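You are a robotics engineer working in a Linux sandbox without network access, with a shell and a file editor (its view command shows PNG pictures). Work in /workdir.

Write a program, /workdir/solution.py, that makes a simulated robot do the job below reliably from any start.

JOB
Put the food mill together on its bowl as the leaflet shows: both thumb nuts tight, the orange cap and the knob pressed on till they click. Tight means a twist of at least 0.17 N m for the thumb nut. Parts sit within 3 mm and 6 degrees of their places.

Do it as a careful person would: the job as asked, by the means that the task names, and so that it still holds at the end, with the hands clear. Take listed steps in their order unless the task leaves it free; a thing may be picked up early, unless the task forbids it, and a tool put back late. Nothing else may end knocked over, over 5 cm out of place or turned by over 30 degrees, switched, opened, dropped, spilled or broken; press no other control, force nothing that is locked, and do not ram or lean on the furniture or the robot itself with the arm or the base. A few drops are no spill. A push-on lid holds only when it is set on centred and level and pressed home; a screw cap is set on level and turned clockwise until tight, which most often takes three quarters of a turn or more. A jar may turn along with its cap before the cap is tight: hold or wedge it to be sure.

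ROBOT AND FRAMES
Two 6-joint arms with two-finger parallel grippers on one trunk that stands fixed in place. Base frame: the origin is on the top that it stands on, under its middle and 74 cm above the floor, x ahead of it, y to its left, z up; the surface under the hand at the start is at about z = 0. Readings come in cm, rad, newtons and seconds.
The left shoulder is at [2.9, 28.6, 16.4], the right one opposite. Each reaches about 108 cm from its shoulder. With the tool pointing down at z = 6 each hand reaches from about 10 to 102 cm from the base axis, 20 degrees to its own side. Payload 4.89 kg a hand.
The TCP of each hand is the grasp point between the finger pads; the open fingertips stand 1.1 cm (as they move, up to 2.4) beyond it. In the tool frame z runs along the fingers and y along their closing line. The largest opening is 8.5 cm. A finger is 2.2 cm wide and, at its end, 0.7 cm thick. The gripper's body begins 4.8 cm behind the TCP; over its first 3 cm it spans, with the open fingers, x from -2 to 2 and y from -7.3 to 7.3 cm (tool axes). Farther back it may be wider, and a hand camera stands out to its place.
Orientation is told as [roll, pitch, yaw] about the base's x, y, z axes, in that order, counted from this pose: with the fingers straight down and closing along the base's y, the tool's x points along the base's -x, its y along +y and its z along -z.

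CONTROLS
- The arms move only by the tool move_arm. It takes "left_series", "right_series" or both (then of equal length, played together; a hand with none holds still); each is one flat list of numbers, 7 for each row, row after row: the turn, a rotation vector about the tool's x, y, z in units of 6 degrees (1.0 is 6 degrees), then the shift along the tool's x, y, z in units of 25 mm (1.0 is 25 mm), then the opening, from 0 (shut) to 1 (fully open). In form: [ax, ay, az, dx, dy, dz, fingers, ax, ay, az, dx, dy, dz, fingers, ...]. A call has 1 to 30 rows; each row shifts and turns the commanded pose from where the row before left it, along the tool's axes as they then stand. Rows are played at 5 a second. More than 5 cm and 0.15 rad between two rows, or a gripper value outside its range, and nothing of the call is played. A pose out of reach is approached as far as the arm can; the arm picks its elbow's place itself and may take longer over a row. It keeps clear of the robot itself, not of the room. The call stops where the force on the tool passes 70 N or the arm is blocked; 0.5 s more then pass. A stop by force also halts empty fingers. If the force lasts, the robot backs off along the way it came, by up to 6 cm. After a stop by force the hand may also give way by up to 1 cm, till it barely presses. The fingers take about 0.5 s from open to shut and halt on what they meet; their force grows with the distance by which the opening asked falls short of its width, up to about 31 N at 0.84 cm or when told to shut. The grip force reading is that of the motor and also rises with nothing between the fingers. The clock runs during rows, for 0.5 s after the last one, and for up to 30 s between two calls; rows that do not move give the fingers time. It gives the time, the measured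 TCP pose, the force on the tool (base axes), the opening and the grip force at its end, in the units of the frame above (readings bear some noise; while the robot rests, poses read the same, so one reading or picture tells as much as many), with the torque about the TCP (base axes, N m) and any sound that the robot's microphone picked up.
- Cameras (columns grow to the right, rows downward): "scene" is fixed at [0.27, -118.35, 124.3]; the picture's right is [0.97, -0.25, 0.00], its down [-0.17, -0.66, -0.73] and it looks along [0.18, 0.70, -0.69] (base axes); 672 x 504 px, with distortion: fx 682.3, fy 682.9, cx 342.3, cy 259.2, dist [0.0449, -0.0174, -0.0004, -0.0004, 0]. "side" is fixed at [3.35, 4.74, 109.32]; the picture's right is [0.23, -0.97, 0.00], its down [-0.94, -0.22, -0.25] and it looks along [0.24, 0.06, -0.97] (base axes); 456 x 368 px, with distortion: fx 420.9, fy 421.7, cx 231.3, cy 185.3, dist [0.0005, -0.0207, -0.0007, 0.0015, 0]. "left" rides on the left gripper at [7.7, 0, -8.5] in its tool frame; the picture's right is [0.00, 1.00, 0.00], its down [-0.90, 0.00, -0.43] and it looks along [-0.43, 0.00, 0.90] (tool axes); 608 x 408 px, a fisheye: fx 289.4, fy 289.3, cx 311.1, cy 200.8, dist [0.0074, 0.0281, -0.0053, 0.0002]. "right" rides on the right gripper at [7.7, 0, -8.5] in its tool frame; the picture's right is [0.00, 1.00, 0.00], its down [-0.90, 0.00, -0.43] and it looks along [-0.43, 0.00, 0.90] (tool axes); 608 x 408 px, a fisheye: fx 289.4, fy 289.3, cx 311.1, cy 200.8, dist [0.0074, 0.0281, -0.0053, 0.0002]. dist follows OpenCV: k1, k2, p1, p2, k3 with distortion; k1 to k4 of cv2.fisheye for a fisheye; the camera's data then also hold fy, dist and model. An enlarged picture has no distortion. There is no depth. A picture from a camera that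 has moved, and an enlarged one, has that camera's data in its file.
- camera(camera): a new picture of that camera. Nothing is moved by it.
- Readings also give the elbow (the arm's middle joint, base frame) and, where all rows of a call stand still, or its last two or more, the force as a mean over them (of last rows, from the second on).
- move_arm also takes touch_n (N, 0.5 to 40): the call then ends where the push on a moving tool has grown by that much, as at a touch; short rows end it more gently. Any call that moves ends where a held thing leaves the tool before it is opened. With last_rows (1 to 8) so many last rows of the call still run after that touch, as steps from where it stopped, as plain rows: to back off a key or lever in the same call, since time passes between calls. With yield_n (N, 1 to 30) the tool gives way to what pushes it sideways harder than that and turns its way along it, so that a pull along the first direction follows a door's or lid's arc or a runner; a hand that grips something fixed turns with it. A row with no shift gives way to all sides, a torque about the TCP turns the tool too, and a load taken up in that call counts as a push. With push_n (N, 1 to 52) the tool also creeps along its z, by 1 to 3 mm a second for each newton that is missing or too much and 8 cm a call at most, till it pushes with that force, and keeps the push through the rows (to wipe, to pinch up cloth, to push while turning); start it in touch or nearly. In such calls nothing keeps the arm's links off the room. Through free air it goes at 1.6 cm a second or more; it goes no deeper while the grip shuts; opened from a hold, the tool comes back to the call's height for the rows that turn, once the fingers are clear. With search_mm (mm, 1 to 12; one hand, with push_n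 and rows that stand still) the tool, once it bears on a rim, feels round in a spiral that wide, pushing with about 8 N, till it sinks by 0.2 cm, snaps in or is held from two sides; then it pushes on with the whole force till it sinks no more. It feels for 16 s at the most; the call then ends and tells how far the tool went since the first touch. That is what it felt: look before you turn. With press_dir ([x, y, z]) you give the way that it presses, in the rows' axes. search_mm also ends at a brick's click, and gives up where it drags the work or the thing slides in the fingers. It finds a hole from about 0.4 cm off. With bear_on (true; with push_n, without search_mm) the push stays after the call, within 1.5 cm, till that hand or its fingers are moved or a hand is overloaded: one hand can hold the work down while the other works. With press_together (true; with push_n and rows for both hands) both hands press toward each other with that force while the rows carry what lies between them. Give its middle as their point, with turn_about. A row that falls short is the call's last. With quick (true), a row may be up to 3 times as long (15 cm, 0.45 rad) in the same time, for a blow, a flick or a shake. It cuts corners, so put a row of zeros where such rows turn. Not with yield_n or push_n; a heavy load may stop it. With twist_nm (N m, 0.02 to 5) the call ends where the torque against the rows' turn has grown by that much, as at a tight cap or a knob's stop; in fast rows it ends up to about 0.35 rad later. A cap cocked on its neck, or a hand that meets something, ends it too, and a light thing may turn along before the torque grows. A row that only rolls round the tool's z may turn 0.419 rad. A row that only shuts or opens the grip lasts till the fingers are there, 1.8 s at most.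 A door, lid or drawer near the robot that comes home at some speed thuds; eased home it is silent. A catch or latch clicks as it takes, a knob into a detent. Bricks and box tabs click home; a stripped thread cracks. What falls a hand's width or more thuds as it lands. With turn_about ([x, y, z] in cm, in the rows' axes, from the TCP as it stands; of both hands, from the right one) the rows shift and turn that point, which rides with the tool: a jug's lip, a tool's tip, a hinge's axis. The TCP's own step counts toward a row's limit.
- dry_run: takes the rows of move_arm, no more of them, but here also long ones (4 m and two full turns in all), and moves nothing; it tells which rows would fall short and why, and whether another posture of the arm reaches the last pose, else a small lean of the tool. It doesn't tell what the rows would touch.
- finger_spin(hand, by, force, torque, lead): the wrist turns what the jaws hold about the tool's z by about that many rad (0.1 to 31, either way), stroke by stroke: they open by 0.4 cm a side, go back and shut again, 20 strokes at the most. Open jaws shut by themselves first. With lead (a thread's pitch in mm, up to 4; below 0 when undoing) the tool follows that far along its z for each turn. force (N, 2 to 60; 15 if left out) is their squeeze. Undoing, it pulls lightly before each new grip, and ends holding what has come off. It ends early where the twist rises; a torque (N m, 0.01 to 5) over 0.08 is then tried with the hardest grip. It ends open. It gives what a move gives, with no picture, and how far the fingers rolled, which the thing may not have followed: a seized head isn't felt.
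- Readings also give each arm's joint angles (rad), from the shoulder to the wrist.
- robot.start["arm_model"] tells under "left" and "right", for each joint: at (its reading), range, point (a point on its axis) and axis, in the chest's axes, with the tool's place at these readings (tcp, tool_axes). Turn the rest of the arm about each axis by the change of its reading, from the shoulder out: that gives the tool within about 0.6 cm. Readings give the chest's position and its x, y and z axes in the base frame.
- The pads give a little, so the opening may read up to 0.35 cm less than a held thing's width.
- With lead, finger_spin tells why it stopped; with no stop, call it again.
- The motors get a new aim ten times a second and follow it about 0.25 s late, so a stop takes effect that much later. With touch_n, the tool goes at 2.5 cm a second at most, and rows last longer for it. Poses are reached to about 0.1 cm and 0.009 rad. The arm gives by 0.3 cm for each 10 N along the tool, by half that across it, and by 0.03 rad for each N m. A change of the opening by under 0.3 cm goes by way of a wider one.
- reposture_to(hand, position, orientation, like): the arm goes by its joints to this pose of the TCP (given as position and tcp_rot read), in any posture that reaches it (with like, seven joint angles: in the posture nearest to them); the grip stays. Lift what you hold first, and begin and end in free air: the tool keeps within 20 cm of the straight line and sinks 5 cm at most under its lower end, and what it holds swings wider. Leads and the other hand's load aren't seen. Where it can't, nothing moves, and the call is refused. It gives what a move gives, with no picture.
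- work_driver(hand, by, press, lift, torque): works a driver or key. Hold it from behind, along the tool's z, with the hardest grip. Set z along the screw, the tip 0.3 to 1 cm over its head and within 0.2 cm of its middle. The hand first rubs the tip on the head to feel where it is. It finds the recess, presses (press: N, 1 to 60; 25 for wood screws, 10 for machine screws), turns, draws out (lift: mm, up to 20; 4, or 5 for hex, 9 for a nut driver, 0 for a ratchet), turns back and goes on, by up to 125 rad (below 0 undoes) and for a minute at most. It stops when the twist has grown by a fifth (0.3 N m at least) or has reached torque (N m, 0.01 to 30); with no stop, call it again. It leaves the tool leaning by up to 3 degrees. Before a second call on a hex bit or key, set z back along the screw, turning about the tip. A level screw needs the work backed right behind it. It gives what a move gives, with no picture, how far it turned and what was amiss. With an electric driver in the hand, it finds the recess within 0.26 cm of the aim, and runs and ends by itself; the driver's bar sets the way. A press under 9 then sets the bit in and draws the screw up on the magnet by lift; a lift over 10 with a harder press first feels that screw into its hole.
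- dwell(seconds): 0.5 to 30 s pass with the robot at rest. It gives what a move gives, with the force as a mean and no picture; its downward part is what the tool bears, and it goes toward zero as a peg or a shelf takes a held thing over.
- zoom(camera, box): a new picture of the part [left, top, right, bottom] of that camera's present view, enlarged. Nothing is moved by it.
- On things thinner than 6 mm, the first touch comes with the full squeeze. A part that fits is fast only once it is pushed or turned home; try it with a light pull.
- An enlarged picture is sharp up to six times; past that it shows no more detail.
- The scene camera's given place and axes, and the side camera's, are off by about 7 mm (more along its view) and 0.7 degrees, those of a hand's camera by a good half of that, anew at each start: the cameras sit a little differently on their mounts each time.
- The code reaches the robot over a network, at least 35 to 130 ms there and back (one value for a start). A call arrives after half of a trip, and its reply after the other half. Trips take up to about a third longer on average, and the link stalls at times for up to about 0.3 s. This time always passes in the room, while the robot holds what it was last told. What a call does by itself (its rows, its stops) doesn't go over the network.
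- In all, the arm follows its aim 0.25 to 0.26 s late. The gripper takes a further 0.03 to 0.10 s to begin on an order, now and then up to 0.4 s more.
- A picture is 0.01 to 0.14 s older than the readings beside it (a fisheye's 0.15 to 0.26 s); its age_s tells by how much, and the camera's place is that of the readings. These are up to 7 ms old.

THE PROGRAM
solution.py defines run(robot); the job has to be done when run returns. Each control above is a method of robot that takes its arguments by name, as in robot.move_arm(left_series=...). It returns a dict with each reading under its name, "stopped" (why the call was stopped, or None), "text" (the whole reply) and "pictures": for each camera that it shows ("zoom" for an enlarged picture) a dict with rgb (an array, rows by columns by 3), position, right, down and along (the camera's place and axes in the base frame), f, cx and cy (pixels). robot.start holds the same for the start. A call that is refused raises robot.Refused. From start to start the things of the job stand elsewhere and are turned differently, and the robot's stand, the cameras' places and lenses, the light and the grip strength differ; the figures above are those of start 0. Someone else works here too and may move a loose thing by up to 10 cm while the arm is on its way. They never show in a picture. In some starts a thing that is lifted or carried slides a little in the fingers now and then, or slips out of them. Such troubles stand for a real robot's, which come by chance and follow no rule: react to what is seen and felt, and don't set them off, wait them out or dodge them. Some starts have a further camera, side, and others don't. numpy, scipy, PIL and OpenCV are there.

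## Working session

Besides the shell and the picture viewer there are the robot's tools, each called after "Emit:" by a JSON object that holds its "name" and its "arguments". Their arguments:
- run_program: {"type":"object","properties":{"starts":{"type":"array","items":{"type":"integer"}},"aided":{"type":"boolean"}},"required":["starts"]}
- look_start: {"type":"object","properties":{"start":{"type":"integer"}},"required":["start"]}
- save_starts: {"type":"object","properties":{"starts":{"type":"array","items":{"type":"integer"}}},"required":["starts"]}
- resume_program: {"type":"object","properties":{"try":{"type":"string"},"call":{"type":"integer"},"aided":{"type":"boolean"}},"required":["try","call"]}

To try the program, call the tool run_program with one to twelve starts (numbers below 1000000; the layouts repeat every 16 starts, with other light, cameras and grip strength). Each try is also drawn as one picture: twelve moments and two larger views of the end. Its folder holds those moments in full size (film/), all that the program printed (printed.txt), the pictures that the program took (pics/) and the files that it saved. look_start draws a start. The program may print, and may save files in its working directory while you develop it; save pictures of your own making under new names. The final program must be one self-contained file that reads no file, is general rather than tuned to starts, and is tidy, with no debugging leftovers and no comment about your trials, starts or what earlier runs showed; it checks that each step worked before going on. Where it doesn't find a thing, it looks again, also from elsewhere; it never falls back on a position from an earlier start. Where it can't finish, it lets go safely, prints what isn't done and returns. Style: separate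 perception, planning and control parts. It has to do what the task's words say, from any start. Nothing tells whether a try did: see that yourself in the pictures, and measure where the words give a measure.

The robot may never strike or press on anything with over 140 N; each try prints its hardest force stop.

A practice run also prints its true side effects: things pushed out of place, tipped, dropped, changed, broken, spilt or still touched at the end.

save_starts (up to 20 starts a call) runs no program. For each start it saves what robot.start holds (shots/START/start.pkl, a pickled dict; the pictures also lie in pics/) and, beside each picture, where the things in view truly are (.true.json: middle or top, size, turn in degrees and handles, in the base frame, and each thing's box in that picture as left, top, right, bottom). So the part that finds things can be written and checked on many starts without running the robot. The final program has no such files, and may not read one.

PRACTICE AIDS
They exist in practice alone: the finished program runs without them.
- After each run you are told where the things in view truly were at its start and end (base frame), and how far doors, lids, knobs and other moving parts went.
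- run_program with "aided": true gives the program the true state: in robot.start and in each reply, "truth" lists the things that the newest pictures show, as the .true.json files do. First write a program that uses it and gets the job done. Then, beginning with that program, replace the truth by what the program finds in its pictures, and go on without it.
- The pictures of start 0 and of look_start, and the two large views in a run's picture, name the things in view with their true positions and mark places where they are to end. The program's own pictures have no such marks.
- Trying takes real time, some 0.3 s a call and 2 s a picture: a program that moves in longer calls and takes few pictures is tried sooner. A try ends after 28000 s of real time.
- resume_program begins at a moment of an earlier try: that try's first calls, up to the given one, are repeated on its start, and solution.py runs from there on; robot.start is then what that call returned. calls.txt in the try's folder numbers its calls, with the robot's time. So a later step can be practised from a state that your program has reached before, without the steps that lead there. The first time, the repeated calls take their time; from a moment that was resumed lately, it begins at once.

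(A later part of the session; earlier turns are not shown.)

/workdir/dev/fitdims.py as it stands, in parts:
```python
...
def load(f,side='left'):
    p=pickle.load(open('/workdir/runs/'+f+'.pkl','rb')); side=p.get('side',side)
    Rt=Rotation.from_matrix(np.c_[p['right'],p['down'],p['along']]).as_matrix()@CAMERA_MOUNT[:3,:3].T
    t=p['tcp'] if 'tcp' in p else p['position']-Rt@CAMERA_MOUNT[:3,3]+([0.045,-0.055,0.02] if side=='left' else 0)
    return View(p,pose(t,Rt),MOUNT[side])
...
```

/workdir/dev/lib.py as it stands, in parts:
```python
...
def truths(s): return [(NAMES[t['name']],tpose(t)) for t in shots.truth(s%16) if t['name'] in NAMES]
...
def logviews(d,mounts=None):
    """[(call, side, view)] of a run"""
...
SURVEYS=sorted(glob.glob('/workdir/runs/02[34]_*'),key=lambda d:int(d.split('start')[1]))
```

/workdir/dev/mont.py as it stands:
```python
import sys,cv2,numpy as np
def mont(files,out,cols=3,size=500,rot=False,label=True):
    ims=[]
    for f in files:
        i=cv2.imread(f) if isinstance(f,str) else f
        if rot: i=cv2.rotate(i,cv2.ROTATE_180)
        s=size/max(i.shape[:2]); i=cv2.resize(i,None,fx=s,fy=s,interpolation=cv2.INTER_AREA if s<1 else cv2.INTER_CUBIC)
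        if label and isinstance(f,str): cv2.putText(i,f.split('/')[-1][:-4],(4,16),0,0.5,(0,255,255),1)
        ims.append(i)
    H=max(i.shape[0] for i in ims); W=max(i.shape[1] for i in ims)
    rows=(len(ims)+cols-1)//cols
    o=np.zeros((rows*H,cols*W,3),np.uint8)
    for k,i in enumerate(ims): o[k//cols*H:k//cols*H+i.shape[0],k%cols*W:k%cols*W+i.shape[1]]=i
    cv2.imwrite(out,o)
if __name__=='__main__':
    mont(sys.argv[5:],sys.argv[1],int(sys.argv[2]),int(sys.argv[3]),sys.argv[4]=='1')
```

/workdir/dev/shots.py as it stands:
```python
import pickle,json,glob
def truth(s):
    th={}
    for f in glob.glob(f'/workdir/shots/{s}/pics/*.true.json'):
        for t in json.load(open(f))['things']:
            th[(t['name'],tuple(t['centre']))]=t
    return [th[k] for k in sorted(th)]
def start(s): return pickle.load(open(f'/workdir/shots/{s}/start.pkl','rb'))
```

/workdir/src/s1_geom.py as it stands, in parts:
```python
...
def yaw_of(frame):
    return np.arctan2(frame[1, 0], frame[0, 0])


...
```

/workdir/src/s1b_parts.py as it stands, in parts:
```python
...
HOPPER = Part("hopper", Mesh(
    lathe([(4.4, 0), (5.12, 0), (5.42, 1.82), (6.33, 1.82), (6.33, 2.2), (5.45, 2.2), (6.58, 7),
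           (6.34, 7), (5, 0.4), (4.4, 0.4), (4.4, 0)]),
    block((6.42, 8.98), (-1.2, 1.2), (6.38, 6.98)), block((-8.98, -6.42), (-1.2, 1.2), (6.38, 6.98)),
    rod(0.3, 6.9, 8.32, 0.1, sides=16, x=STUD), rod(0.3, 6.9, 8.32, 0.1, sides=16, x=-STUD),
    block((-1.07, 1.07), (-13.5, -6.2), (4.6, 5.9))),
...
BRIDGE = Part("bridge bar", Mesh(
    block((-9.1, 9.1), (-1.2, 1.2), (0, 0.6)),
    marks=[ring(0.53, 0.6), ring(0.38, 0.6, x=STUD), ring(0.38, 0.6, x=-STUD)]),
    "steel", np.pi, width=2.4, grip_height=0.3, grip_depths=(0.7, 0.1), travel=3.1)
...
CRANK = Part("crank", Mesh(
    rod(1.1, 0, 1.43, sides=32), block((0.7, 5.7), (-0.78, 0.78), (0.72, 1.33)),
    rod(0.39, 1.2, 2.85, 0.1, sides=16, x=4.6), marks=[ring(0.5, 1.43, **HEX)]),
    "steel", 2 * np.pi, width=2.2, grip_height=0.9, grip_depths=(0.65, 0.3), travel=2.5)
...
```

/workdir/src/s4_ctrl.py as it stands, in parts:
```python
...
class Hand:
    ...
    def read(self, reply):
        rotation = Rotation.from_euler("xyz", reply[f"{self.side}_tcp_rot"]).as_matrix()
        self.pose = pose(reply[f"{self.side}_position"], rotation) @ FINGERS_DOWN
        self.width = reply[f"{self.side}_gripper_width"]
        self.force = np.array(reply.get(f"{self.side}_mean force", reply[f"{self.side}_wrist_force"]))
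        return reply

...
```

```bash
cd /workdir && cat src/s4_ctrl.py dev/x1.py dev/lib.py
```

```text
# =============================================================================
# Control: moving, gripping, feeling and taking pictures
# =============================================================================

class Hand:
    """One arm with its gripper and camera. Each move starts from the measured pose."""

    def __init__(self, robot, side):
        self.robot, self.side = robot, side
        start = robot.start
        self.arm = Arm(np.add(start["chest position"], start["arm_model"][side]["point"][0]))
        self.lens = start["pictures"][side]
        self.mount = CAMERA_MOUNT
        self.opening = FULL_OPENING
        self.held = None
        self.held_at = None  # the held thing's pose in the tool frame
        self.read(start)

    def read(self, reply):
        rotation = Rotation.from_euler("xyz", reply[f"{self.side}_tcp_rot"]).as_matrix()
        self.pose = pose(reply[f"{self.side}_position"], rotation) @ FINGERS_DOWN
        self.width = reply[f"{self.side}_gripper_width"]
        self.force = np.array(reply.get(f"{self.side}_mean force", reply[f"{self.side}_wrist_force"]))
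        return reply

    def rows(self, tools):
        rows = []
        for before, after in zip([self.pose, *tools], tools):
            step = inverse(before) @ after
            rows.append([*turn_vector(step) / np.radians(6), *step[:3, 3] / 2.5, self.opening / FULL_OPENING])
        return rows

    def play(self, rows, **options):
        """Plays the rows and returns why they were stopped, or None."""
        for first in range(0, len(rows), 30):
            series = np.ravel(rows[first:first + 30]).tolist()
            reply = self.read(self.robot.move_arm(**{f"{self.side}_series": series}, **options))
            if any("out of reach" in key for key in reply):
                raise Trouble(f"the {self.side} arm fell short")
            if reply["stopped"]:
                return reply["stopped"]
        return None

    def line(self, goal, stride=2.0, **options):
        """Moves straight to the goal, by at most `stride` cm a row."""
        step = inverse(self.pose) @ goal
        swing = turn_vector(step)
        count = int(max(np.linalg.norm(step[:3, 3]) / stride, np.linalg.norm(swing) / 0.1)) + 1
        shares = np.arange(1, count + 1) / count
        return self.play(self.rows([self.pose @ shift(*s * step[:3, 3]) @ turn(*s * swing) for s in shares]), **options)

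    def follow(self, corners):
        """Moves along a planned route, pausing at its corners."""
        stride = 3.0 if self.held else 4.4
        tools = []
        for first, second in zip(corners, corners[1:]):
            fine = self.arm.tools(between(first, second, 0.5))
            steps = [inverse(a) @ b for a, b in zip(fine, fine[1:])]
            pace = max(max(np.linalg.norm(s[:3, 3]) / stride, np.linalg.norm(turn_vector(s)) / 0.135) for s in steps)
            count = int(pace * len(steps)) + 1
            tools += [*self.arm.tools(np.linspace(first, second, count + 1)[1:]), fine[-1]]
        stopped = self.play(self.rows([self.arm.tools(corners[:1])[0], *tools]))
        if stopped:
            raise Trouble(f"the {self.side} arm was stopped: {stopped}")

    def rest(self, seconds=0.5):
        self.read(self.robot.dwell(seconds=seconds))

    def creep_to(self, goal, point=(0, 0, 2), steps=3):
        """Closes in on the goal along the tool's z so that a point of the tool is lined up.

        Every move ends a little off at random, so the sideways misses are averaged over the steps.
        """
        if np.linalg.norm(turn_vector(inverse(self.pose) @ goal)) > 0.008:
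            self.play(self.rows([pose(self.pose[:3, 3], goal[:3, :3])] * 2))
        for step in range(steps):
            miss = apply(goal, point) - apply(self.pose, point)
            gain = np.array([1 / (step + 1), 1 / (step + 1), 1 / (steps - step)])
            self.play(self.rows([shift(*gain * miss) @ self.pose] * 2))

    def set_opening(self, width):
        self.opening = float(np.clip(width, 0, FULL_OPENING))
        self.play(self.rows([self.pose] * 3))

    def look(self, point, radius, pause=0.5):
        """An enlarged picture of what lies within the radius of the point."""
        if pause:
            self.rest(pause)
        x, y, z = apply(inverse(self.pose @ self.mount), point)
        lens = self.lens
        angle = np.arctan2(np.hypot(x, y), z)
        pixel = np.array([lens["cx"], lens["cy"]]) + lens["f"] * angle * unit(np.array([x, y]))
        half = np.clip(lens["f"] * np.arctan2(radius, np.linalg.norm([x, y, z])), 40, 200)
        size = np.array(lens["rgb"].shape[1::-1]) - 1
        pixel = np.clip(pixel, half, size - half)
        box = np.round([*(pixel - half), *(pixel + half)]).astype(int).tolist()
        picture = self.robot.zoom(camera=self.side, box=box)["pictures"]["zoom"]
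        axes = Rotation.from_matrix(np.column_stack([picture[k] for k in ("right", "down", "along")]))
        tool = pose(self.pose[:3, 3], axes.as_matrix() @ CAMERA_MOUNT[:3, :3].T)
        view = View(picture, tool, self.mount)
        view.screen = apply(tool, hand_mesh(self.width).triangles)
        return view


NAMES={'puree bowl':BOWL,'mill hopper':HOPPER,'sieve disc':SIEVE,'mill paddle':PADDLE,'spacer sleeve':SLEEVE,'bridge bar':BRIDGE,'thumb nut':NUT,'mill crank':CRANK,'shaft cap':CAP,'crank knob':KNOB,'hopper tray':LARGE_TRAY,'crank tray':SMALL_TRAY}
def true_poses(part):
    name=[n for n,p in NAMES.items() if p is part][0]
    return [upright(t['centre'],np.radians(t['yaw']))@turn(y=np.radians(t['tilt']) if part is CRANK else 0)@shift(*-part.mesh.middle) for t in REC.truth.get(name,[])]
def tru(thing):
    ps=true_poses(thing.part)
    return show(min(ps,key=lambda p:np.linalg.norm(p[:3,3]-thing.pose[:3,3]))) if ps else None
def extras(r): return {k:v for k,v in r.items() if k not in KNOWN}
KNOWN=set(['arm_model','stopped','text','time','chest position','chest axes','truth','pictures']+[h+k for h in('left','right') for k in('_position','_tcp_rot','_wrist_force','_wrist_torque','_gripper_width','_finger_force','_joint angles','_elbow'," joints allow a turn about the tool's z of")])
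def say(tag,hand):
    r=REC.last; s=hand.side
    print(f'  #{len(REC.log)-1} t{r["time"]:.0f}',tag,show(hand.pose@FINGERS_DOWN),'F',r[s+'_wrist_force'],'T',r[s+'_wrist_torque'],'w',hand.width,r[s+'_finger_force'],(r['stopped'] or '')[:70],{k:v for k,v in extras(r).items() if 'mean' not in k and 'stopped' not in k} or '')
class Job:
    def __init__(self, robot):
        self.robot=robot
        self.left, self.right = self.hands = Hand(robot,"left"), Hand(robot,"right")
        self.room = Room()
        self.things = mill_things()
        self.trays = [Thing(LARGE_TRAY), Thing(SMALL_TRAY)]
    def other(self,hand): return self.left if hand is self.right else self.right
    def space(self, hand):
        other=self.other(hand)
        balls=np.concatenate(other.arm.balls(other.pose[None],other.opening)[0],1)[0]
        return Space(hand.arm,self.room,[t for t in self.things+self.trays if t.pose is not None and t is not hand.held],balls)
    def go(self,hand,goal):
        load=None
        if hand.held:
            cloud=hand.held.part.mesh.cloud; load=apply(hand.held_at,cloud[::len(cloud)//250+1])
        hand.follow(plan_route(self.space(hand),hand.pose,goal,max(hand.opening,hand.width),load))
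    def park(self,hand):
        self.go(hand,shift(32,40 if hand is self.left else -42,28)@FINGERS_DOWN)
    def view(self,hand,thing,tilt,avoid=(),distance=None):
        size=thing.part.mesh.radius
        tool=plan_viewpoint(self.space(hand),hand.pose,thing.middle,size,distance or 16+size,tilt,hand.opening,avoid)
        self.go(hand,tool); return hand.look(thing.middle,size*1.05+0.8)
    def spread(self,part,xy=.5,z=.2,lean=.05,yaw=.1): return (xy,xy,z,lean,lean,yaw if part.period else 1e-4)
    def measure(self,hand,thing):
        views=[]
        for tilt in (.3,.8):
            views.append(self.view(hand,thing,tilt,[v.eye for v in views]))
            thing.pose,q=fit_pose(thing.part,thing.pose,views,self.spread(thing.part))
        print('measure',thing.part.name,show(thing.pose),q,'| true',tru(thing)); return views
    def calibrate(self,hand,thing):
        views=[]
        for tilt in (.2,.8,.5,.8):
            views.append(self.view(hand,thing,tilt,[v.eye for v in views]))
        hand.mount,thing.pose,q=fit_mount(thing.part,thing.pose,views,self.spread(thing.part,1,.02,.003))
        print('mount',hand.side,err(inverse(CAMERA_MOUNT)@hand.mount),np.round(q,1))
    def goals(self,thing,yaw=None):
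        seat=thing.host.pose@thing.seat
        if thing.part is HOPPER: return [upright(seat[:3,3],np.pi)]
        seat=upright(seat[:3,3],yaw_of(thing.host.pose))
        if thing.part is PADDLE: return [upright(seat[:3,3],yaw_of(self.things[1].pose))]
        period=thing.part.period or np.pi/6
        return [seat@turn(z=a) for a in np.arange(0,6.28,period)]
    def in_hand(self,hand,tag):
        thing=hand.held; guess=hand.pose@hand.held_at; m=thing.part.mesh
        view=hand.look(apply(guess,m.middle),m.radius*1.05+.8)
        guess=view.tool@hand.held_at
        f,q=fit_pose(thing.part,guess,[view],(.15,.05,.3,.02,.06,.03 if thing.part.period else 1e-4),basis=view.tool@shift(z=1.5))
        new=inverse(view.tool)@f; print('  in hand',tag,err(shift(z=-1.5)@new@inverse(hand.held_at)@shift(z=1.5)),q,show(f),'| true',true_poses(thing.part) and show(min(true_poses(thing.part),key=lambda p:np.linalg.norm(p[:3,3]-f[:3,3]))))
        hand.held_at=new; return view
    def pick(self,hand,thing):
        part=thing.part
        views=self.measure(hand,thing)
        grips,costs=grips_on(part,(0,) if part in(NUT,HOPPER) else (0,15,-15,30,-30)); space=self.space(hand)
        costs=costs+grip_costs(space,thing.pose@grips,part,LIFT)
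        goals=self.goals(thing); order=np.argsort(costs)[:12]
        place=np.array([grip_costs(space,g@grips[order],part,part.travel+1) for g in goals])+costs[order]
        gi,i=np.unravel_index(place.argmin(),place.shape); print('  grip cost',costs[order[i]],place.min())
        if not np.isfinite(place.min()): raise Trouble('no grip')
        grip=grips[order[i]]; self.goal=goals[gi]
        hand.opening=part.width+FINGER_PLAY
        self.go(hand,thing.pose@grip@shift(z=-stand_off(part)))
        v=hand.look(thing.middle,part.mesh.radius*1.05+.8)
        thing.pose,q=fit_pose(part,thing.pose,views+[v],self.spread(part)); print('  pre',show(thing.pose),q)
        tool=thing.pose@grip
        hand.line(tool@shift(z=-1),touch_n=6); hand.line(tool,touch_n=6); say('down '+err(inverse(tool)@hand.pose),hand)
        hand.set_opening(0); say('shut',hand)
        at=inverse(hand.pose)@thing.pose
        at=shift(y=-apply(at,grip[:3,3])[1])@at
        hand.held,hand.held_at=thing,at
        hand.line(shift(z=LIFT)@hand.pose,stride=1); say('lift',hand)
        self.in_hand(hand,'lifted')
    def hover(self,hand):
        thing=hand.held; part=thing.part; up=shift(z=part.travel+1.4)
        self.go(hand,up@self.goal@inverse(hand.held_at))
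        self.in_hand(hand,'hover')
        host=thing.host; m=host.part.mesh
        v=hand.look(host.middle,m.radius*1.05+.5,pause=0)
        v.screen=np.concatenate([v.screen,apply(v.tool@hand.held_at,part.mesh.triangles)]+[apply(t.pose,t.part.mesh.triangles) for t in self.things if (t.seated or t.part is BOWL) and t is not host])
        f,q=fit_pose(host.part,host.pose,[v],self.spread(host.part,.3,.03,.01,.05)); print('  host',host.part.name,err(inverse(host.pose)@f),show(f),q,'| true',tru(host))
        if q[0]>.3: host.pose=f
        seat=host.pose@thing.seat; self.goal=upright(seat[:3,3],yaw_of(self.goal))
        tool=self.goal@inverse(hand.held_at)
        hand.creep_to(shift(z=-.8)@up@tool,hand.held_at[:3,3]); say('hover '+err(inverse(up@tool)@hand.pose),hand)
        return tool
    def lower(self,hand,tool,touch=4):
        stopped=hand.line(shift(z=tool[2,3]-.4-hand.pose[2,3])@hand.pose,stride=.4,touch_n=touch); say('lower '+err(inverse(self.goal)@hand.pose@hand.held_at),hand)
        hand.rest(); say('rest '+err(inverse(self.goal)@hand.pose@hand.held_at),hand)
    def release(self,hand):
        thing=hand.held; thing.pose=self.goal; thing.seated=True
        hand.set_opening(thing.part.width+1.2); hand.held=None; say('open',hand)
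        hand.line(hand.pose@shift(z=-stand_off(thing.part)))
    def seed(self):
        self.room.back,self.room.left=74,70
        t=REC.truth['food mill leaflet'][0]; self.room.leaflet=upright([*t['centre'][:2],0],np.radians(t['yaw']+90))@shift(x=-9.65)
        for t in self.things+self.trays: t.pose=true_poses(t.part)[1 if t is self.things[7] else 0]
    def save(self,tag):
        pickle.dump(dict(things=[(t.pose,t.seated) for t in self.things+self.trays],room=self.room.__dict__,hands=[(h.mount,h.opening,self.things.index(h.held) if h.held else None,h.held_at) for h in self.hands],goal=getattr(self,'goal',None)),open(f'state_{len(REC.log)-1}_{tag}.pkl','wb')); print('SAVED',len(REC.log)-1,tag)
    def restore(self,blob):
        import base64
        d=pickle.loads(base64.b64decode(blob))
        for t,(p,s) in zip(self.things+self.trays,d['things']): t.pose,t.seated=p,s
        self.room.__dict__.update(d['room']); self.goal=d['goal']
        for h,(m,o,i,a) in zip(self.hands,d['hands']): h.mount,h.opening,h.held,h.held_at=m,o,(None if i is None else self.things[i]),a
def truths(*names): print('    ',[(n,[t['centre']+[t['yaw'],t['tilt']] for t in REC.truth[n]]) for n in names if n in REC.truth])
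def handle_grips():
    return np.array([shift(0,-11.3,5.25)@turn(z=s*np.pi/2)@turn(y=-s*np.radians(p))@FINGERS_DOWN@shift(z=1.4-fingertip(2.2)) for s in (1,-1) for p in (45,60,30)])
def hold(job,hand):
    hop=job.things[1]; tools=hop.pose@handle_grips(); sp=job.space(hand)
    g=np.minimum(sp.gaps(tools,5),sp.gaps(tools@shift(z=-5),5)); print('hold gaps',g,hand.arm.states(tools)[:,5])
    tool=tools[np.argmax(g>.5)]; hand.opening=5
    job.go(hand,tool@shift(z=-5)); hand.line(tool,touch_n=5); say('at handle',hand); hand.set_opening(0); say('held',hand)
import glob,sys,pickle,time
sys.path.insert(0,'/workdir/dev')
for f in sorted(glob.glob('/workdir/src/s*.py')): exec(compile(open(f).read(),f,'exec'))
np.set_printoptions(precision=3,suppress=True,linewidth=160)
from mont import mont
import shots
def oldload(f,side='left',mount=None):
    p=pickle.load(open('/workdir/runs/'+f+'.pkl','rb'))
    Rt=Rotation.from_matrix(np.c_[p['right'],p['down'],p['along']]).as_matrix()@CAMERA_MOUNT[:3,:3].T
    return View(p,pose(p['tcp'],Rt),CAMERA_MOUNT if mount is None else mount)
def draw(mesh,frame,view,im=None,col=(0,0,255)):
    if im is None: im=np.clip(view.rgb[:,:,::-1]*1.2,0,255).astype(np.uint8).copy()
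    o=Outline(mesh,frame,view)
    for u in o.pixels(frame): cv2.circle(im,(int(round(u[0]*8)),int(round(u[1]*8))),8,col,-1,cv2.LINE_AA,3)
    return im
def show(T): return '['+' '.join('%.3f'%x for x in T[:3,3])+'] lean(%.1f %.1f) yaw %.1f'%(*np.degrees(T[:2,2]),np.degrees(yaw_of(T)))
def err(T): return 'd[%.3f %.3f %.3f] r[%.2f %.2f %.2f]'%(*T[:3,3],*np.degrees(turn_vector(T)))
NAMES={'puree bowl':BOWL,'mill hopper':HOPPER,'sieve disc':SIEVE,'mill paddle':PADDLE,'spacer sleeve':SLEEVE,'bridge bar':BRIDGE,'thumb nut':NUT,'mill crank':CRANK,'shaft cap':CAP,'crank knob':KNOB,'hopper tray':LARGE_TRAY,'crank tray':SMALL_TRAY}
def tpose(t):
    part=NAMES[t['name']]; c=list(t['centre'])
    if 'tray' in t['name']: return upright([c[0],c[1],0],np.radians(t['yaw']))
    return upright(c,np.radians(t['yaw']))@turn(y=np.radians(t['tilt']) if part is CRANK else 0)@shift(*-part.mesh.middle)
def truths(s): return [(NAMES[t['name']],tpose(t)) for t in shots.truth(s%16) if t['name'] in NAMES]
def unpack(r):
    r=dict(r)
    if r.get('pictures'): r['pictures']={k:dict(p,rgb=cv2.imdecode(p['rgb'],1)) for k,p in r['pictures'].items()}
    return r
def loadlog(d): return pickle.load(open(d+'/log.pkl','rb'))
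class Replay:
    def __init__(s,log): s.start=unpack(log[0][2])
    def zoom(s,**k): return unpack(s.reply)
def logviews(d,mounts=None):
    """[(call, side, view)] of a run"""
    log=loadlog(d); rb=Replay(log); hands={s:Hand(rb,s) for s in('left','right')}; out=[]
    for i,(n,k,r) in enumerate(log):
        if 'time' in r:
            for h in hands.values(): h.read(r)
        if n=='zoom':
            h=hands[k['camera']]; rb.reply=r
            if mounts: h.mount=mounts[h.side]
            v=h.look((30,0,0),5,pause=0); v.side=h.side
            v.balls=np.concatenate([b[0] for g in hands.values() for b in g.arm.balls(g.pose[None],g.width)[0][:3 if g is h else 4]])
            out.append((i,h.side,v))
    return out
SURVEYS=sorted(glob.glob('/workdir/runs/02[34]_*'),key=lambda d:int(d.split('start')[1]))
```

```bash
cd /workdir && cat dev/z1.py dev/c1.py dev/c2.py dev/c3.py dev/wrap.py dev/mk0.py dev/mk.py dev/pr.sh dev/shots.py dev/mont.py; ls runs | tail -30; python3 -c "
import sys; sys.path.insert(0,'dev'); import shots, json
for t in shots.truth(0): print(t)"
```

```text
def run(robot):
    job=Job(robot); L,R=job.hands; T=job.things
    for h in job.hands: h.line(shift(x=min(0,27-h.pose[0,3]))@h.pose,stride=4)
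    for h,y in ((L,38),(R,-12),(R,-36),(L,12)):
        job.go(h,shift(27,y,30)@FINGERS_DOWN)
        h.look((19,y,0),20); h.look((44,y,0),24,pause=0); h.look((24,y+np.sign(y)*22,0),22,pause=0)
    job.go(L,shift(27,38,30)@FINGERS_DOWN)
    job.seed(); job.room.back=job.trays[1].pose[0,3]+36; job.room.left=job.trays[1].pose[1,3]+88
    for h,t in ((R,T[0]),(L,T[0])):
        job.calibrate(h,t); h.mount=CAMERA_MOUNT
        if h is R: job.go(R,shift(27,-36,30)@FINGERS_DOWN)
exec(open('/workdir/dev/lib.py').read())
import collections
out={}; stats=collections.defaultdict(list)
for d in SURVEYS:
    s=int(d.split('start')[1]); vs=logviews(d); n=9 if '023' in d else 12
    bowl=[p for q,p in truths(s) if q is BOWL][0]; mounts={}
    for side,cal in (('right',vs[n:n+4]),('left',vs[-4:])):
        best=None
        for off in [(0,0,0),(0,0,.7),(0,0,-.7),(.5,0,0),(-.5,0,0),(0,.5,0),(0,-.5,0)]:
            for _,_,v in cal: v.camera=v.tool@CAMERA_MOUNT@shift(*off)
            m,p,q=fit_mount(BOWL,bowl,[v for _,_,v in cal],(1,1,.02,.003,.003,1e-4))
            if best is None or q.mean()>best[0]: best=(q.mean(),m,off)
            if best[0]>.68: break
        mounts[side]=best[1]
        if best[2]!=(0,0,0) or best[0]<.68: print(s,side,best[0],best[2],err(inverse(CAMERA_MOUNT)@best[1]))
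    out[s]=mounts
pickle.dump(out,open('dev/mounts.pkl','wb'))
exec(open('/workdir/dev/lib.py').read())
import collections
M=pickle.load(open('dev/mounts.pkl','rb')); stats=collections.defaultdict(list)
def sil(mesh,frame,v):
    m=np.zeros(v.rgb.shape[:2],np.uint8)
    loc=apply(inverse(v.camera)@frame,mesh.triangles)
    for t in np.round(v.project(apply(frame,mesh.triangles[(loc[...,2]>1).all(1)]))).clip(-9999,9999).astype(np.int32): cv2.fillConvexPoly(m,t,1)
    return m
for d in SURVEYS:
    s=int(d.split('start')[1]); n=9 if '023' in d else 12; vs=logviews(d,M[s])[:n]; tr=truths(s)
    back=[p for q,p in tr if q is SMALL_TRAY][0][0,3]+36
    for side in('left','right'):
        px=collections.defaultdict(list)
        for _,sd,v in vs:
            if sd!=side: continue
            lab=np.zeros(v.rgb.shape[:2],np.uint8); W=v.on_level(np.stack(np.meshgrid(np.arange(608),np.arange(608)),-1),0)
            lab[(W[...,0]>12)&(W[...,0]<back-23)&(W[...,1]>-42)&(W[...,1]<55)]=1
            names=['','wood']
            for q,p in sorted(tr,key=lambda a:(('tray' not in a[0].name),a[0].mesh.high[2])):
                m=sil(q.mesh,p,v); lab[cv2.dilate(m,np.ones((7,7)))>0]=0; lab[cv2.erode(m,np.ones((5,5)))>0]=len(names); names.append(q.name)
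            lab[cv2.dilate(sil(hand_mesh(8.5),v.tool,v),np.ones((25,25)))>0]=0
            for b in v.balls:
                l=apply(inverse(v.camera),b[:3])
                if l[2]>b[3]: cv2.circle(lab,np.round(v.project(b[:3])).astype(int).tolist(),int(v.f*b[3]/l[2]*1.3),0,-1)
            t=v.tones()
            for k,nm in enumerate(names):
                if k and (lab==k).any(): px[nm].append(t[lab==k])
        wood=np.median(np.concatenate(px['wood']),0); stats['WOOD'].append(wood[None])
        for nm,p in px.items():
            p=np.concatenate(p)
            if len(p)>100: stats[nm].append(p[np.random.randint(len(p),size=300)]-wood)
pickle.dump(dict(stats),open('dev/stats.pkl','wb'))
for nm,p in stats.items():
    p=np.concatenate(p); print('%-12s'%nm,*[np.percentile(p[:,k],[3,15,50,85,97]).round(2) for k in range(3)])
import matplotlib; matplotlib.use('Agg'); import matplotlib.pyplot as P
f,ax=P.subplots(1,2,figsize=(16,8))
for i,(nm,p) in enumerate(stats.items()):
    if nm=='WOOD': continue
    p=np.concatenate(p)[::4]
    for a,k in zip(ax,(2,0)): a.plot(p[:,1],p[:,k],'.',ms=2,color=P.cm.tab20(i*3%20),label=nm)
ax[0].legend(markerscale=8); ax[0].grid(); ax[1].grid(); P.tight_layout(); P.savefig('v/a.png',dpi=85)
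exec(open('/workdir/dev/lib.py').read())
M=pickle.load(open('dev/mounts.pkl','rb')); ims=[]
s=46; vs=logviews('runs/023_start46',M[s]); tray=[p for q,p in truths(s) if q is SMALL_TRAY][0]
for k in (13,14,15,16):
    v=vs[k][2]; g=np.stack(np.meshgrid(np.arange(-13.5,13.5,.04),np.arange(12,-8,-.04)),-1)
    P=apply(tray,np.concatenate([g,np.full_like(g[...,:1],.4)],-1)); im=v.sample(v.rgb,v.project(P))[:,:,::-1]; im=np.clip(im*1.6,0,255).astype(np.uint8).copy()
    for x in range(-12,13,2): cv2.line(im,(int((x+13.5)*25),0),(int((x+13.5)*25),12),(0,255,255)); cv2.putText(im,str(x),(int((x+13.5)*25)-6,24),0,.4,(0,255,255))
    for y in range(-6,12,2): cv2.line(im,(0,int((12-y)*25)),(12,int((12-y)*25)),(0,255,255)); cv2.putText(im,str(y),(14,int((12-y)*25)+4),0,.4,(0,255,255))
    print(apply(inverse(tray),v.eye)); ims.append(im)
mont(ims,'v/a.png',2,675)


# ---- development wrapper ----
import pickle, time, traceback
np.set_printoptions(precision=3, suppress=True, linewidth=170)
def show(T): return '['+' '.join('%.2f'%x for x in T[:3,3])+'] lean(%.1f %.1f) yaw %.1f'%(*np.degrees(T[:2,2]),np.degrees(yaw_of(T)))
def err(T): return 'd[%.3f %.3f %.3f] r[%.2f %.2f %.2f]'%(*T[:3,3],*np.degrees(turn_vector(T)))
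def pack(r):
    r=dict(r)
    if r.get('pictures'):
        r['pictures']={k:dict(p,rgb=cv2.imencode('.png',p['rgb'])[1]) for k,p in r['pictures'].items()}
    return r
class Recorder:
    def __init__(s,robot):
        s._r=robot; s.start=robot.start; s.Refused=robot.Refused; s.log=[('start',{},pack(robot.start))]; s.last=robot.start; s.truth={}; s.note(robot.start); s.pics=0
    def note(s,r):
        for n in {t['name'] for t in r.get('truth',[]) or []}: s.truth[n]=[t for t in r['truth'] if t['name']==n]
    def __getattr__(s,name):
        def call(**k):
            r=getattr(s._r,name)(**k); s.log.append((name,k,pack(r))); s.note(r)
            if 'time' in r: s.last=r
            if r.get('pictures'): s.pics+=1
            return r
        return call
_run=run
def run(robot):
    global REC
    REC=rec=Recorder(robot); t=time.process_time()
    try: _run(rec)
    except Exception: traceback.print_exc(); print(traceback.format_exc()[-1500:])
    finally:
        pickle.dump(rec.log,open('log.pkl','wb')); print('calls',len(rec.log),'pics',rec.pics,'sim',rec.last['time'],'cpu %.0f'%(time.process_time()-t))
import sys,glob
out=''.join(open(f).read() for f in sorted(glob.glob('/workdir/src/s[1-4]*.py')))
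out+=open('/workdir/dev/x1.py').read()+open(sys.argv[1]).read()+open('/workdir/dev/wrap.py').read()
open('/workdir/solution.py','w').write(out)
import sys,glob,base64
out=''.join(open(f).read() for f in sorted(glob.glob('/workdir/src/s[1-4]*.py')))
out=out.replace('start["pictures"][side]','dict(f=289.4,cx=311.1,cy=200.8,rgb=np.zeros((408,608,3)))').replace('np.add(start["chest position"], start["arm_model"][side]["point"][0])','(5.99,42 if side=="left" else -42,16.41)')
out+=open('/workdir/dev/x1.py').read()
out+='\nSTATE=%r\n'%base64.b64encode(open(sys.argv[2],'rb').read())
out+=open(sys.argv[1]).read()+open('/workdir/dev/wrap.py').read()
open('/workdir/solution.py','w').write(out)
d=$(ls -d /workdir/runs/* | tail -1); cut -c1-${1:-250} $d/printed.txt | sed "s/{'left_mean force.*//; s/stopped in row \([0-9]*\).*/STOP\1/"
import pickle,json,glob
def truth(s):
    th={}
    for f in glob.glob(f'/workdir/shots/{s}/pics/*.true.json'):
        for t in json.load(open(f))['things']:
            th[(t['name'],tuple(t['centre']))]=t
    return [th[k] for k in sorted(th)]
def start(s): return pickle.load(open(f'/workdir/shots/{s}/start.pkl','rb'))
import sys,cv2,numpy as np
def mont(files,out,cols=3,size=500,rot=False,label=True):
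    ims=[]
    for f in files:
        i=cv2.imread(f) if isinstance(f,str) else f
        if rot: i=cv2.rotate(i,cv2.ROTATE_180)
        s=size/max(i.shape[:2]); i=cv2.resize(i,None,fx=s,fy=s,interpolation=cv2.INTER_AREA if s<1 else cv2.INTER_CUBIC)
        if label and isinstance(f,str): cv2.putText(i,f.split('/')[-1][:-4],(4,16),0,0.5,(0,255,255),1)
        ims.append(i)
    H=max(i.shape[0] for i in ims); W=max(i.shape[1] for i in ims)
    rows=(len(ims)+cols-1)//cols
    o=np.zeros((rows*H,cols*W,3),np.uint8)
    for k,i in enumerate(ims): o[k//cols*H:k//cols*H+i.shape[0],k%cols*W:k%cols*W+i.shape[1]]=i
    cv2.imwrite(out,o)
if __name__=='__main__':
    mont(sys.argv[5:],sys.argv[1],int(sys.argv[2]),int(sys.argv[3]),sys.argv[4]=='1')
009_start0
010_start0
011_start0
012_start0
013_start0
014_start0
015_start0
016_start0
017_start0
018_start0
019_start0
020_start0
021_start0
022_start0
023_start37
023_start41
023_start45
023_start46
024_start32
024_start33
024_start34
024_start35
024_start36
024_start38
024_start39
024_start40
024_start42
024_start43
024_start44
024_start47
{'name': 'bridge bar', 'centre': [35.0, -18.0, 1.6], 'size': [18.2, 2.4, 0.6], 'yaw': -90.0, 'tilt': 0, 'foot_top_z': [1.3, 1.9], 'box': [40, 76, 126, 110]}
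{'name': 'crank knob', 'centre': [26.9, -2.2, 1.7], 'size': [2.5, 2.5, 3.3], 'yaw': 168.0, 'tilt': 0, 'foot_top_z': [0.0, 3.3], 'box': [141, 10, 171, 36]}
{'name': 'crank tray', 'centre': [38.0, -18.0, 1.2], 'size': [25.0, 22.0, 2.4], 'yaw': -90.0, 'tilt': 0, 'foot_top_z': [0.0, 2.4], 'box': [15, 21, 172, 179]}
{'name': 'food mill leaflet', 'centre': [62.5, 7.4, 13.3], 'size': [42.0, 19.3, 26.5], 'yaw': -91.0, 'tilt': 0, 'foot_top_z': [0.0, 26.5], 'box': [61, 188, 400, 410]}
{'name': 'hopper tray', 'centre': [39.6, 33.7, 0.6], 'size': [30.0, 22.0, 1.2], 'yaw': -90.0, 'tilt': 0, 'foot_top_z': [0.0, 1.2], 'box': [306, 19, 526, 183]}
{'name': 'mill crank', 'centre': [42.7, 1.8, 1.2], 'size': [6.7, 2.3, 2.8], 'yaw': -59.0, 'tilt': 7, 'foot_top_z': [-0.6, 3.0], 'box': [173, 111, 212, 145]}
{'name': 'mill hopper', 'centre': [42.8, 44.4, 4.6], 'size': [18.0, 20.2, 8.3], 'yaw': 131.0, 'tilt': 0, 'foot_top_z': [0.4, 8.7], 'box': [425, 61, 547, 198]}
{'name': 'mill paddle', 'centre': [12.3, -10.9, 4.7], 'size': [6.9, 9.2, 9.4], 'yaw': 161.0, 'tilt': 0, 'foot_top_z': [0.0, 9.4], 'box': [37, -113, 155, -5]}
{'name': 'puree bowl', 'centre': [27.5, 8.9, 3.5], 'size': [12.1, 12.1, 7.0], 'yaw': 100.0, 'tilt': 0, 'foot_top_z': [0.0, 7.0], 'box': [159, -47, 280, 68]}
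{'name': 'shaft cap', 'centre': [30.6, -34.2, 0.8], 'size': [1.8, 1.8, 1.6], 'yaw': 89.0, 'tilt': 0, 'foot_top_z': [0.0, 1.6], 'box': [15, 77, 30, 92]}
{'name': 'sieve disc', 'centre': [35.6, 24.8, 1.7], 'size': [9.8, 9.8, 2.5], 'yaw': -90.0, 'tilt': 0, 'foot_top_z': [0.4, 2.9], 'box': [317, 36, 392, 111]}
{'name': 'spacer sleeve', 'centre': [25.8, -35.4, 1.8], 'size': [1.8, 1.7, 3.5], 'yaw': -9.0, 'tilt': 0, 'foot_top_z': [0.0, 3.5], 'box': [-2, 48, 25, 74]}
{'name': 'thumb nut', 'centre': [44.4, 12.8, 0.8], 'size': [2.4, 2.4, 1.6], 'yaw': -160.0, 'tilt': 0, 'foot_top_z': [0.0, 1.6], 'box': [256, 128, 275, 147]}
{'name': 'thumb nut', 'centre': [50.6, -18.3, 0.8], 'size': [2.4, 2.4, 1.6], 'yaw': 64.0, 'tilt': 0, 'foot_top_z': [0.0, 1.6], 'box': [90, 174, 105, 190]}
```

View /workdir/start0/pics/000_scene.png

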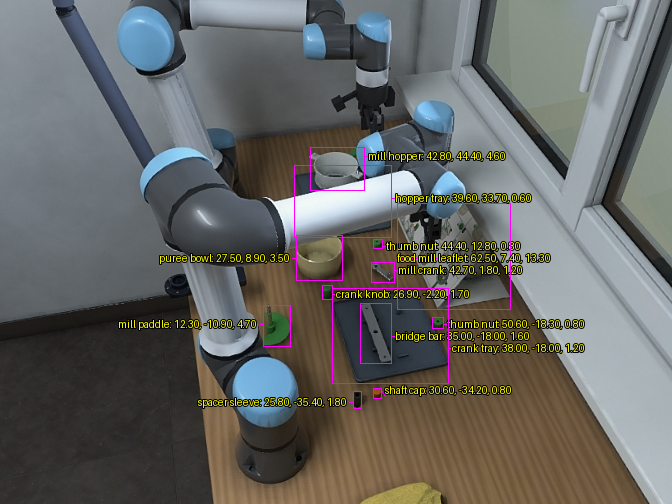

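```bash
cd /workdir && cat > dev/d1.py <<'E'
exec(open('/workdir/dev/lib.py').read())
M=pickle.load(open('dev/mounts.pkl','rb'))
s=int(sys.argv[1]); d=[d for d in SURVEYS if d.endswith(str(s))][0]
vs=logviews(d,M[s])[:12]
mont([v.rgb[::-1,::-1,::-1].copy() for _,_,v in vs],'v/a.png',4,400)
E
python3 dev/d1.py 32; python3 - <<'E'
exec(open('/workdir/dev/lib.py').read())
for s in range(16):
    print(s,' '.join('%s(%.0f,%.0f,%.1f)'%(q.name.split()[-1][:4],*p[:3,3])+('y%.0f'%np.degrees(yaw_of(p)) if q in(HOPPER,BRIDGE,CRANK) else '') for q,p in truths(s)))
E
```

```text
0 bar(35,-18,1.3)y-90 knob(27,-2,0.0) tray(38,-18,0.0) tray(40,34,0.0) cran(41,4,0.1)y-59 hopp(40,42,0.4)y131 padd(11,-11,0.0) bowl(28,9,0.0) cap(31,-34,0.0) disc(36,25,0.4) slee(26,-35,0.1) nut(44,13,0.0) nut(51,-18,0.0)
1 bar(35,-23,1.3)y-90 knob(20,-32,0.1) tray(38,-23,0.0) tray(37,34,0.0) cran(45,4,0.1)y179 hopp(41,39,0.4)y-95 padd(47,-32,0.4) bowl(23,7,0.0) cap(47,-9,0.0) disc(32,26,0.4) slee(40,-24,0.5) nut(20,-25,0.0) nut(23,-10,0.0)
2 bar(35,-13,1.3)y-90 knob(50,-19,0.1) tray(38,-13,0.0) tray(40,41,0.0) cran(18,-1,0.1)y171 hopp(42,48,0.4)y159 padd(44,2,0.2) bowl(30,15,-0.0) cap(26,-21,0.0) disc(36,32,0.4) slee(42,-9,0.5) nut(23,-4,0.0) nut(46,15,0.0)
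3 bar(35,-18,1.3)y-90 knob(23,-15,0.1) tray(38,-18,0.0) tray(38,39,0.0) cran(47,-20,1.0)y5 hopp(42,44,0.4)y-95 padd(44,7,0.0) bowl(28,8,0.0) cap(47,-35,0.0) disc(34,31,0.4) slee(44,-27,0.5) nut(13,-13,0.0) nut(40,-9,0.4)
4 bar(35,-13,1.3)y-90 knob(44,10,0.1) tray(38,-13,0.0) tray(37,43,0.0) cran(21,-23,0.1)y76 hopp(41,48,0.4)y-98 padd(17,-6,0.0) bowl(23,10,0.0) cap(33,9,0.0) disc(32,35,0.4) slee(58,-13,0.1) nut(29,22,0.0) nut(38,19,0.0)
5 bar(35,-18,1.3)y-90 knob(31,-35,0.1) tray(38,-18,0.0) tray(38,36,0.0) cran(45,13,0.1)y157 hopp(41,42,0.4)y-90 padd(41,-32,0.0) bowl(22,6,0.0) cap(23,-28,0.0) disc(34,28,0.4) slee(44,-9,0.5) nut(21,-10,0.0) nut(41,-14,0.4)
6 bar(35,-23,1.3)y-90 knob(31,-40,0.1) tray(38,-23,0.0) tray(39,33,0.0) cran(60,-26,0.1)y174 hopp(42,38,0.4)y-90 padd(18,-22,0.0) bowl(38,6,0.0) cap(36,-37,0.0) disc(35,24,0.4) slee(40,-20,0.5) nut(26,8,0.0) nut(30,-8,0.0)
7 bar(35,-23,1.3)y-90 knob(40,-4,0.0) tray(38,-23,0.0) tray(37,32,0.0) cran(27,-39,0.1)y-32 hopp(34,40,0.4)y154 padd(42,-17,0.4) bowl(27,4,0.0) cap(24,-20,0.0) disc(34,23,0.5) slee(52,-25,0.0) nut(20,-20,0.0) nut(22,-9,0.0)
8 bar(30,-13,1.3)y-90 knob(41,14,0.1) tray(33,-13,0.0) tray(33,41,0.0) cran(15,1,0.1)y-55 hopp(37,46,0.4)y-93 padd(41,-7,0.4) bowl(29,14,0.0) cap(40,-20,0.4) disc(29,32,0.4) slee(42,6,0.1) nut(16,-13,0.0) nut(45,-17,0.0)
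9 bar(25,-18,1.3)y-90 knob(15,-28,0.0) tray(28,-18,0.0) cran(31,-35,0.1)y-173 hopp(30,39,0.4)y-90 padd(13,-16,0.1) bowl(26,10,0.0) cap(34,-24,0.4) disc(23,25,0.4) slee(28,-2,0.1) nut(16,-2,0.0) nut(34,-18,0.4)
10 bar(35,-18,1.3)y-90 knob(20,-30,0.0) tray(38,-18,0.0) tray(39,35,0.0) cran(20,-22,0.1)y-118 hopp(42,40,0.4)y-88 padd(45,2,0.0) bowl(24,8,0.0) cap(45,-8,0.4) disc(35,26,0.4) slee(48,12,0.1) nut(24,-3,0.0) nut(26,-15,0.0)
11 bar(30,-23,1.3)y-90 knob(38,-28,0.5) tray(33,-23,0.0) tray(34,28,0.0) cran(43,-38,0.1)y-76 hopp(36,36,0.4)y165 padd(38,-17,0.4) bowl(24,3,0.0) cap(21,-16,0.0) disc(31,19,0.4) slee(30,-7,0.1) nut(15,-17,0.0) nut(39,4,0.0)
12 bar(35,-14,1.3)y-89 knob(46,1,0.1) tray(38,-14,0.0) tray(38,41,0.0) cran(15,-21,0.1)y19 hopp(37,49,0.4)y-91 padd(22,14,0.0) bowl(38,17,0.0) cap(36,-36,0.0) disc(34,33,0.4) slee(39,-9,0.5) nut(26,21,0.0) nut(34,7,0.0)
13 bar(30,-18,1.3)y-90 knob(17,-8,0.1) tray(33,-18,0.0) tray(33,34,0.0) cran(54,-19,0.1)y170 hopp(29,38,0.4)y-178 padd(38,-12,0.4) bowl(19,8,0.0) cap(25,-28,0.4) disc(29,25,0.5) slee(21,-3,0.1) nut(17,-20,0.0) nut(36,4,0.0)
14 bar(35,-28,1.3)y-90 knob(40,-21,0.5) tray(38,-28,0.0) tray(39,22,0.0) cran(17,-7,0.1)y87 hopp(42,28,0.4)y-88 padd(60,-36,0.0) bowl(31,-4,0.0) cap(43,-3,0.0) disc(35,13,0.4) slee(49,-2,0.1) nut(22,-15,0.0) nut(45,-10,0.0)
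15 bar(35,-18,1.3)y-90 knob(40,-2,0.0) tray(38,-18,0.0) tray(38,37,0.0) cran(43,11,0.1)y160 hopp(35,45,0.4)y104 padd(44,-12,0.4) bowl(23,5,0.0) cap(44,2,0.0) disc(35,28,0.4) slee(36,-35,0.1) nut(22,-22,0.0) nut(29,16,0.0)
```

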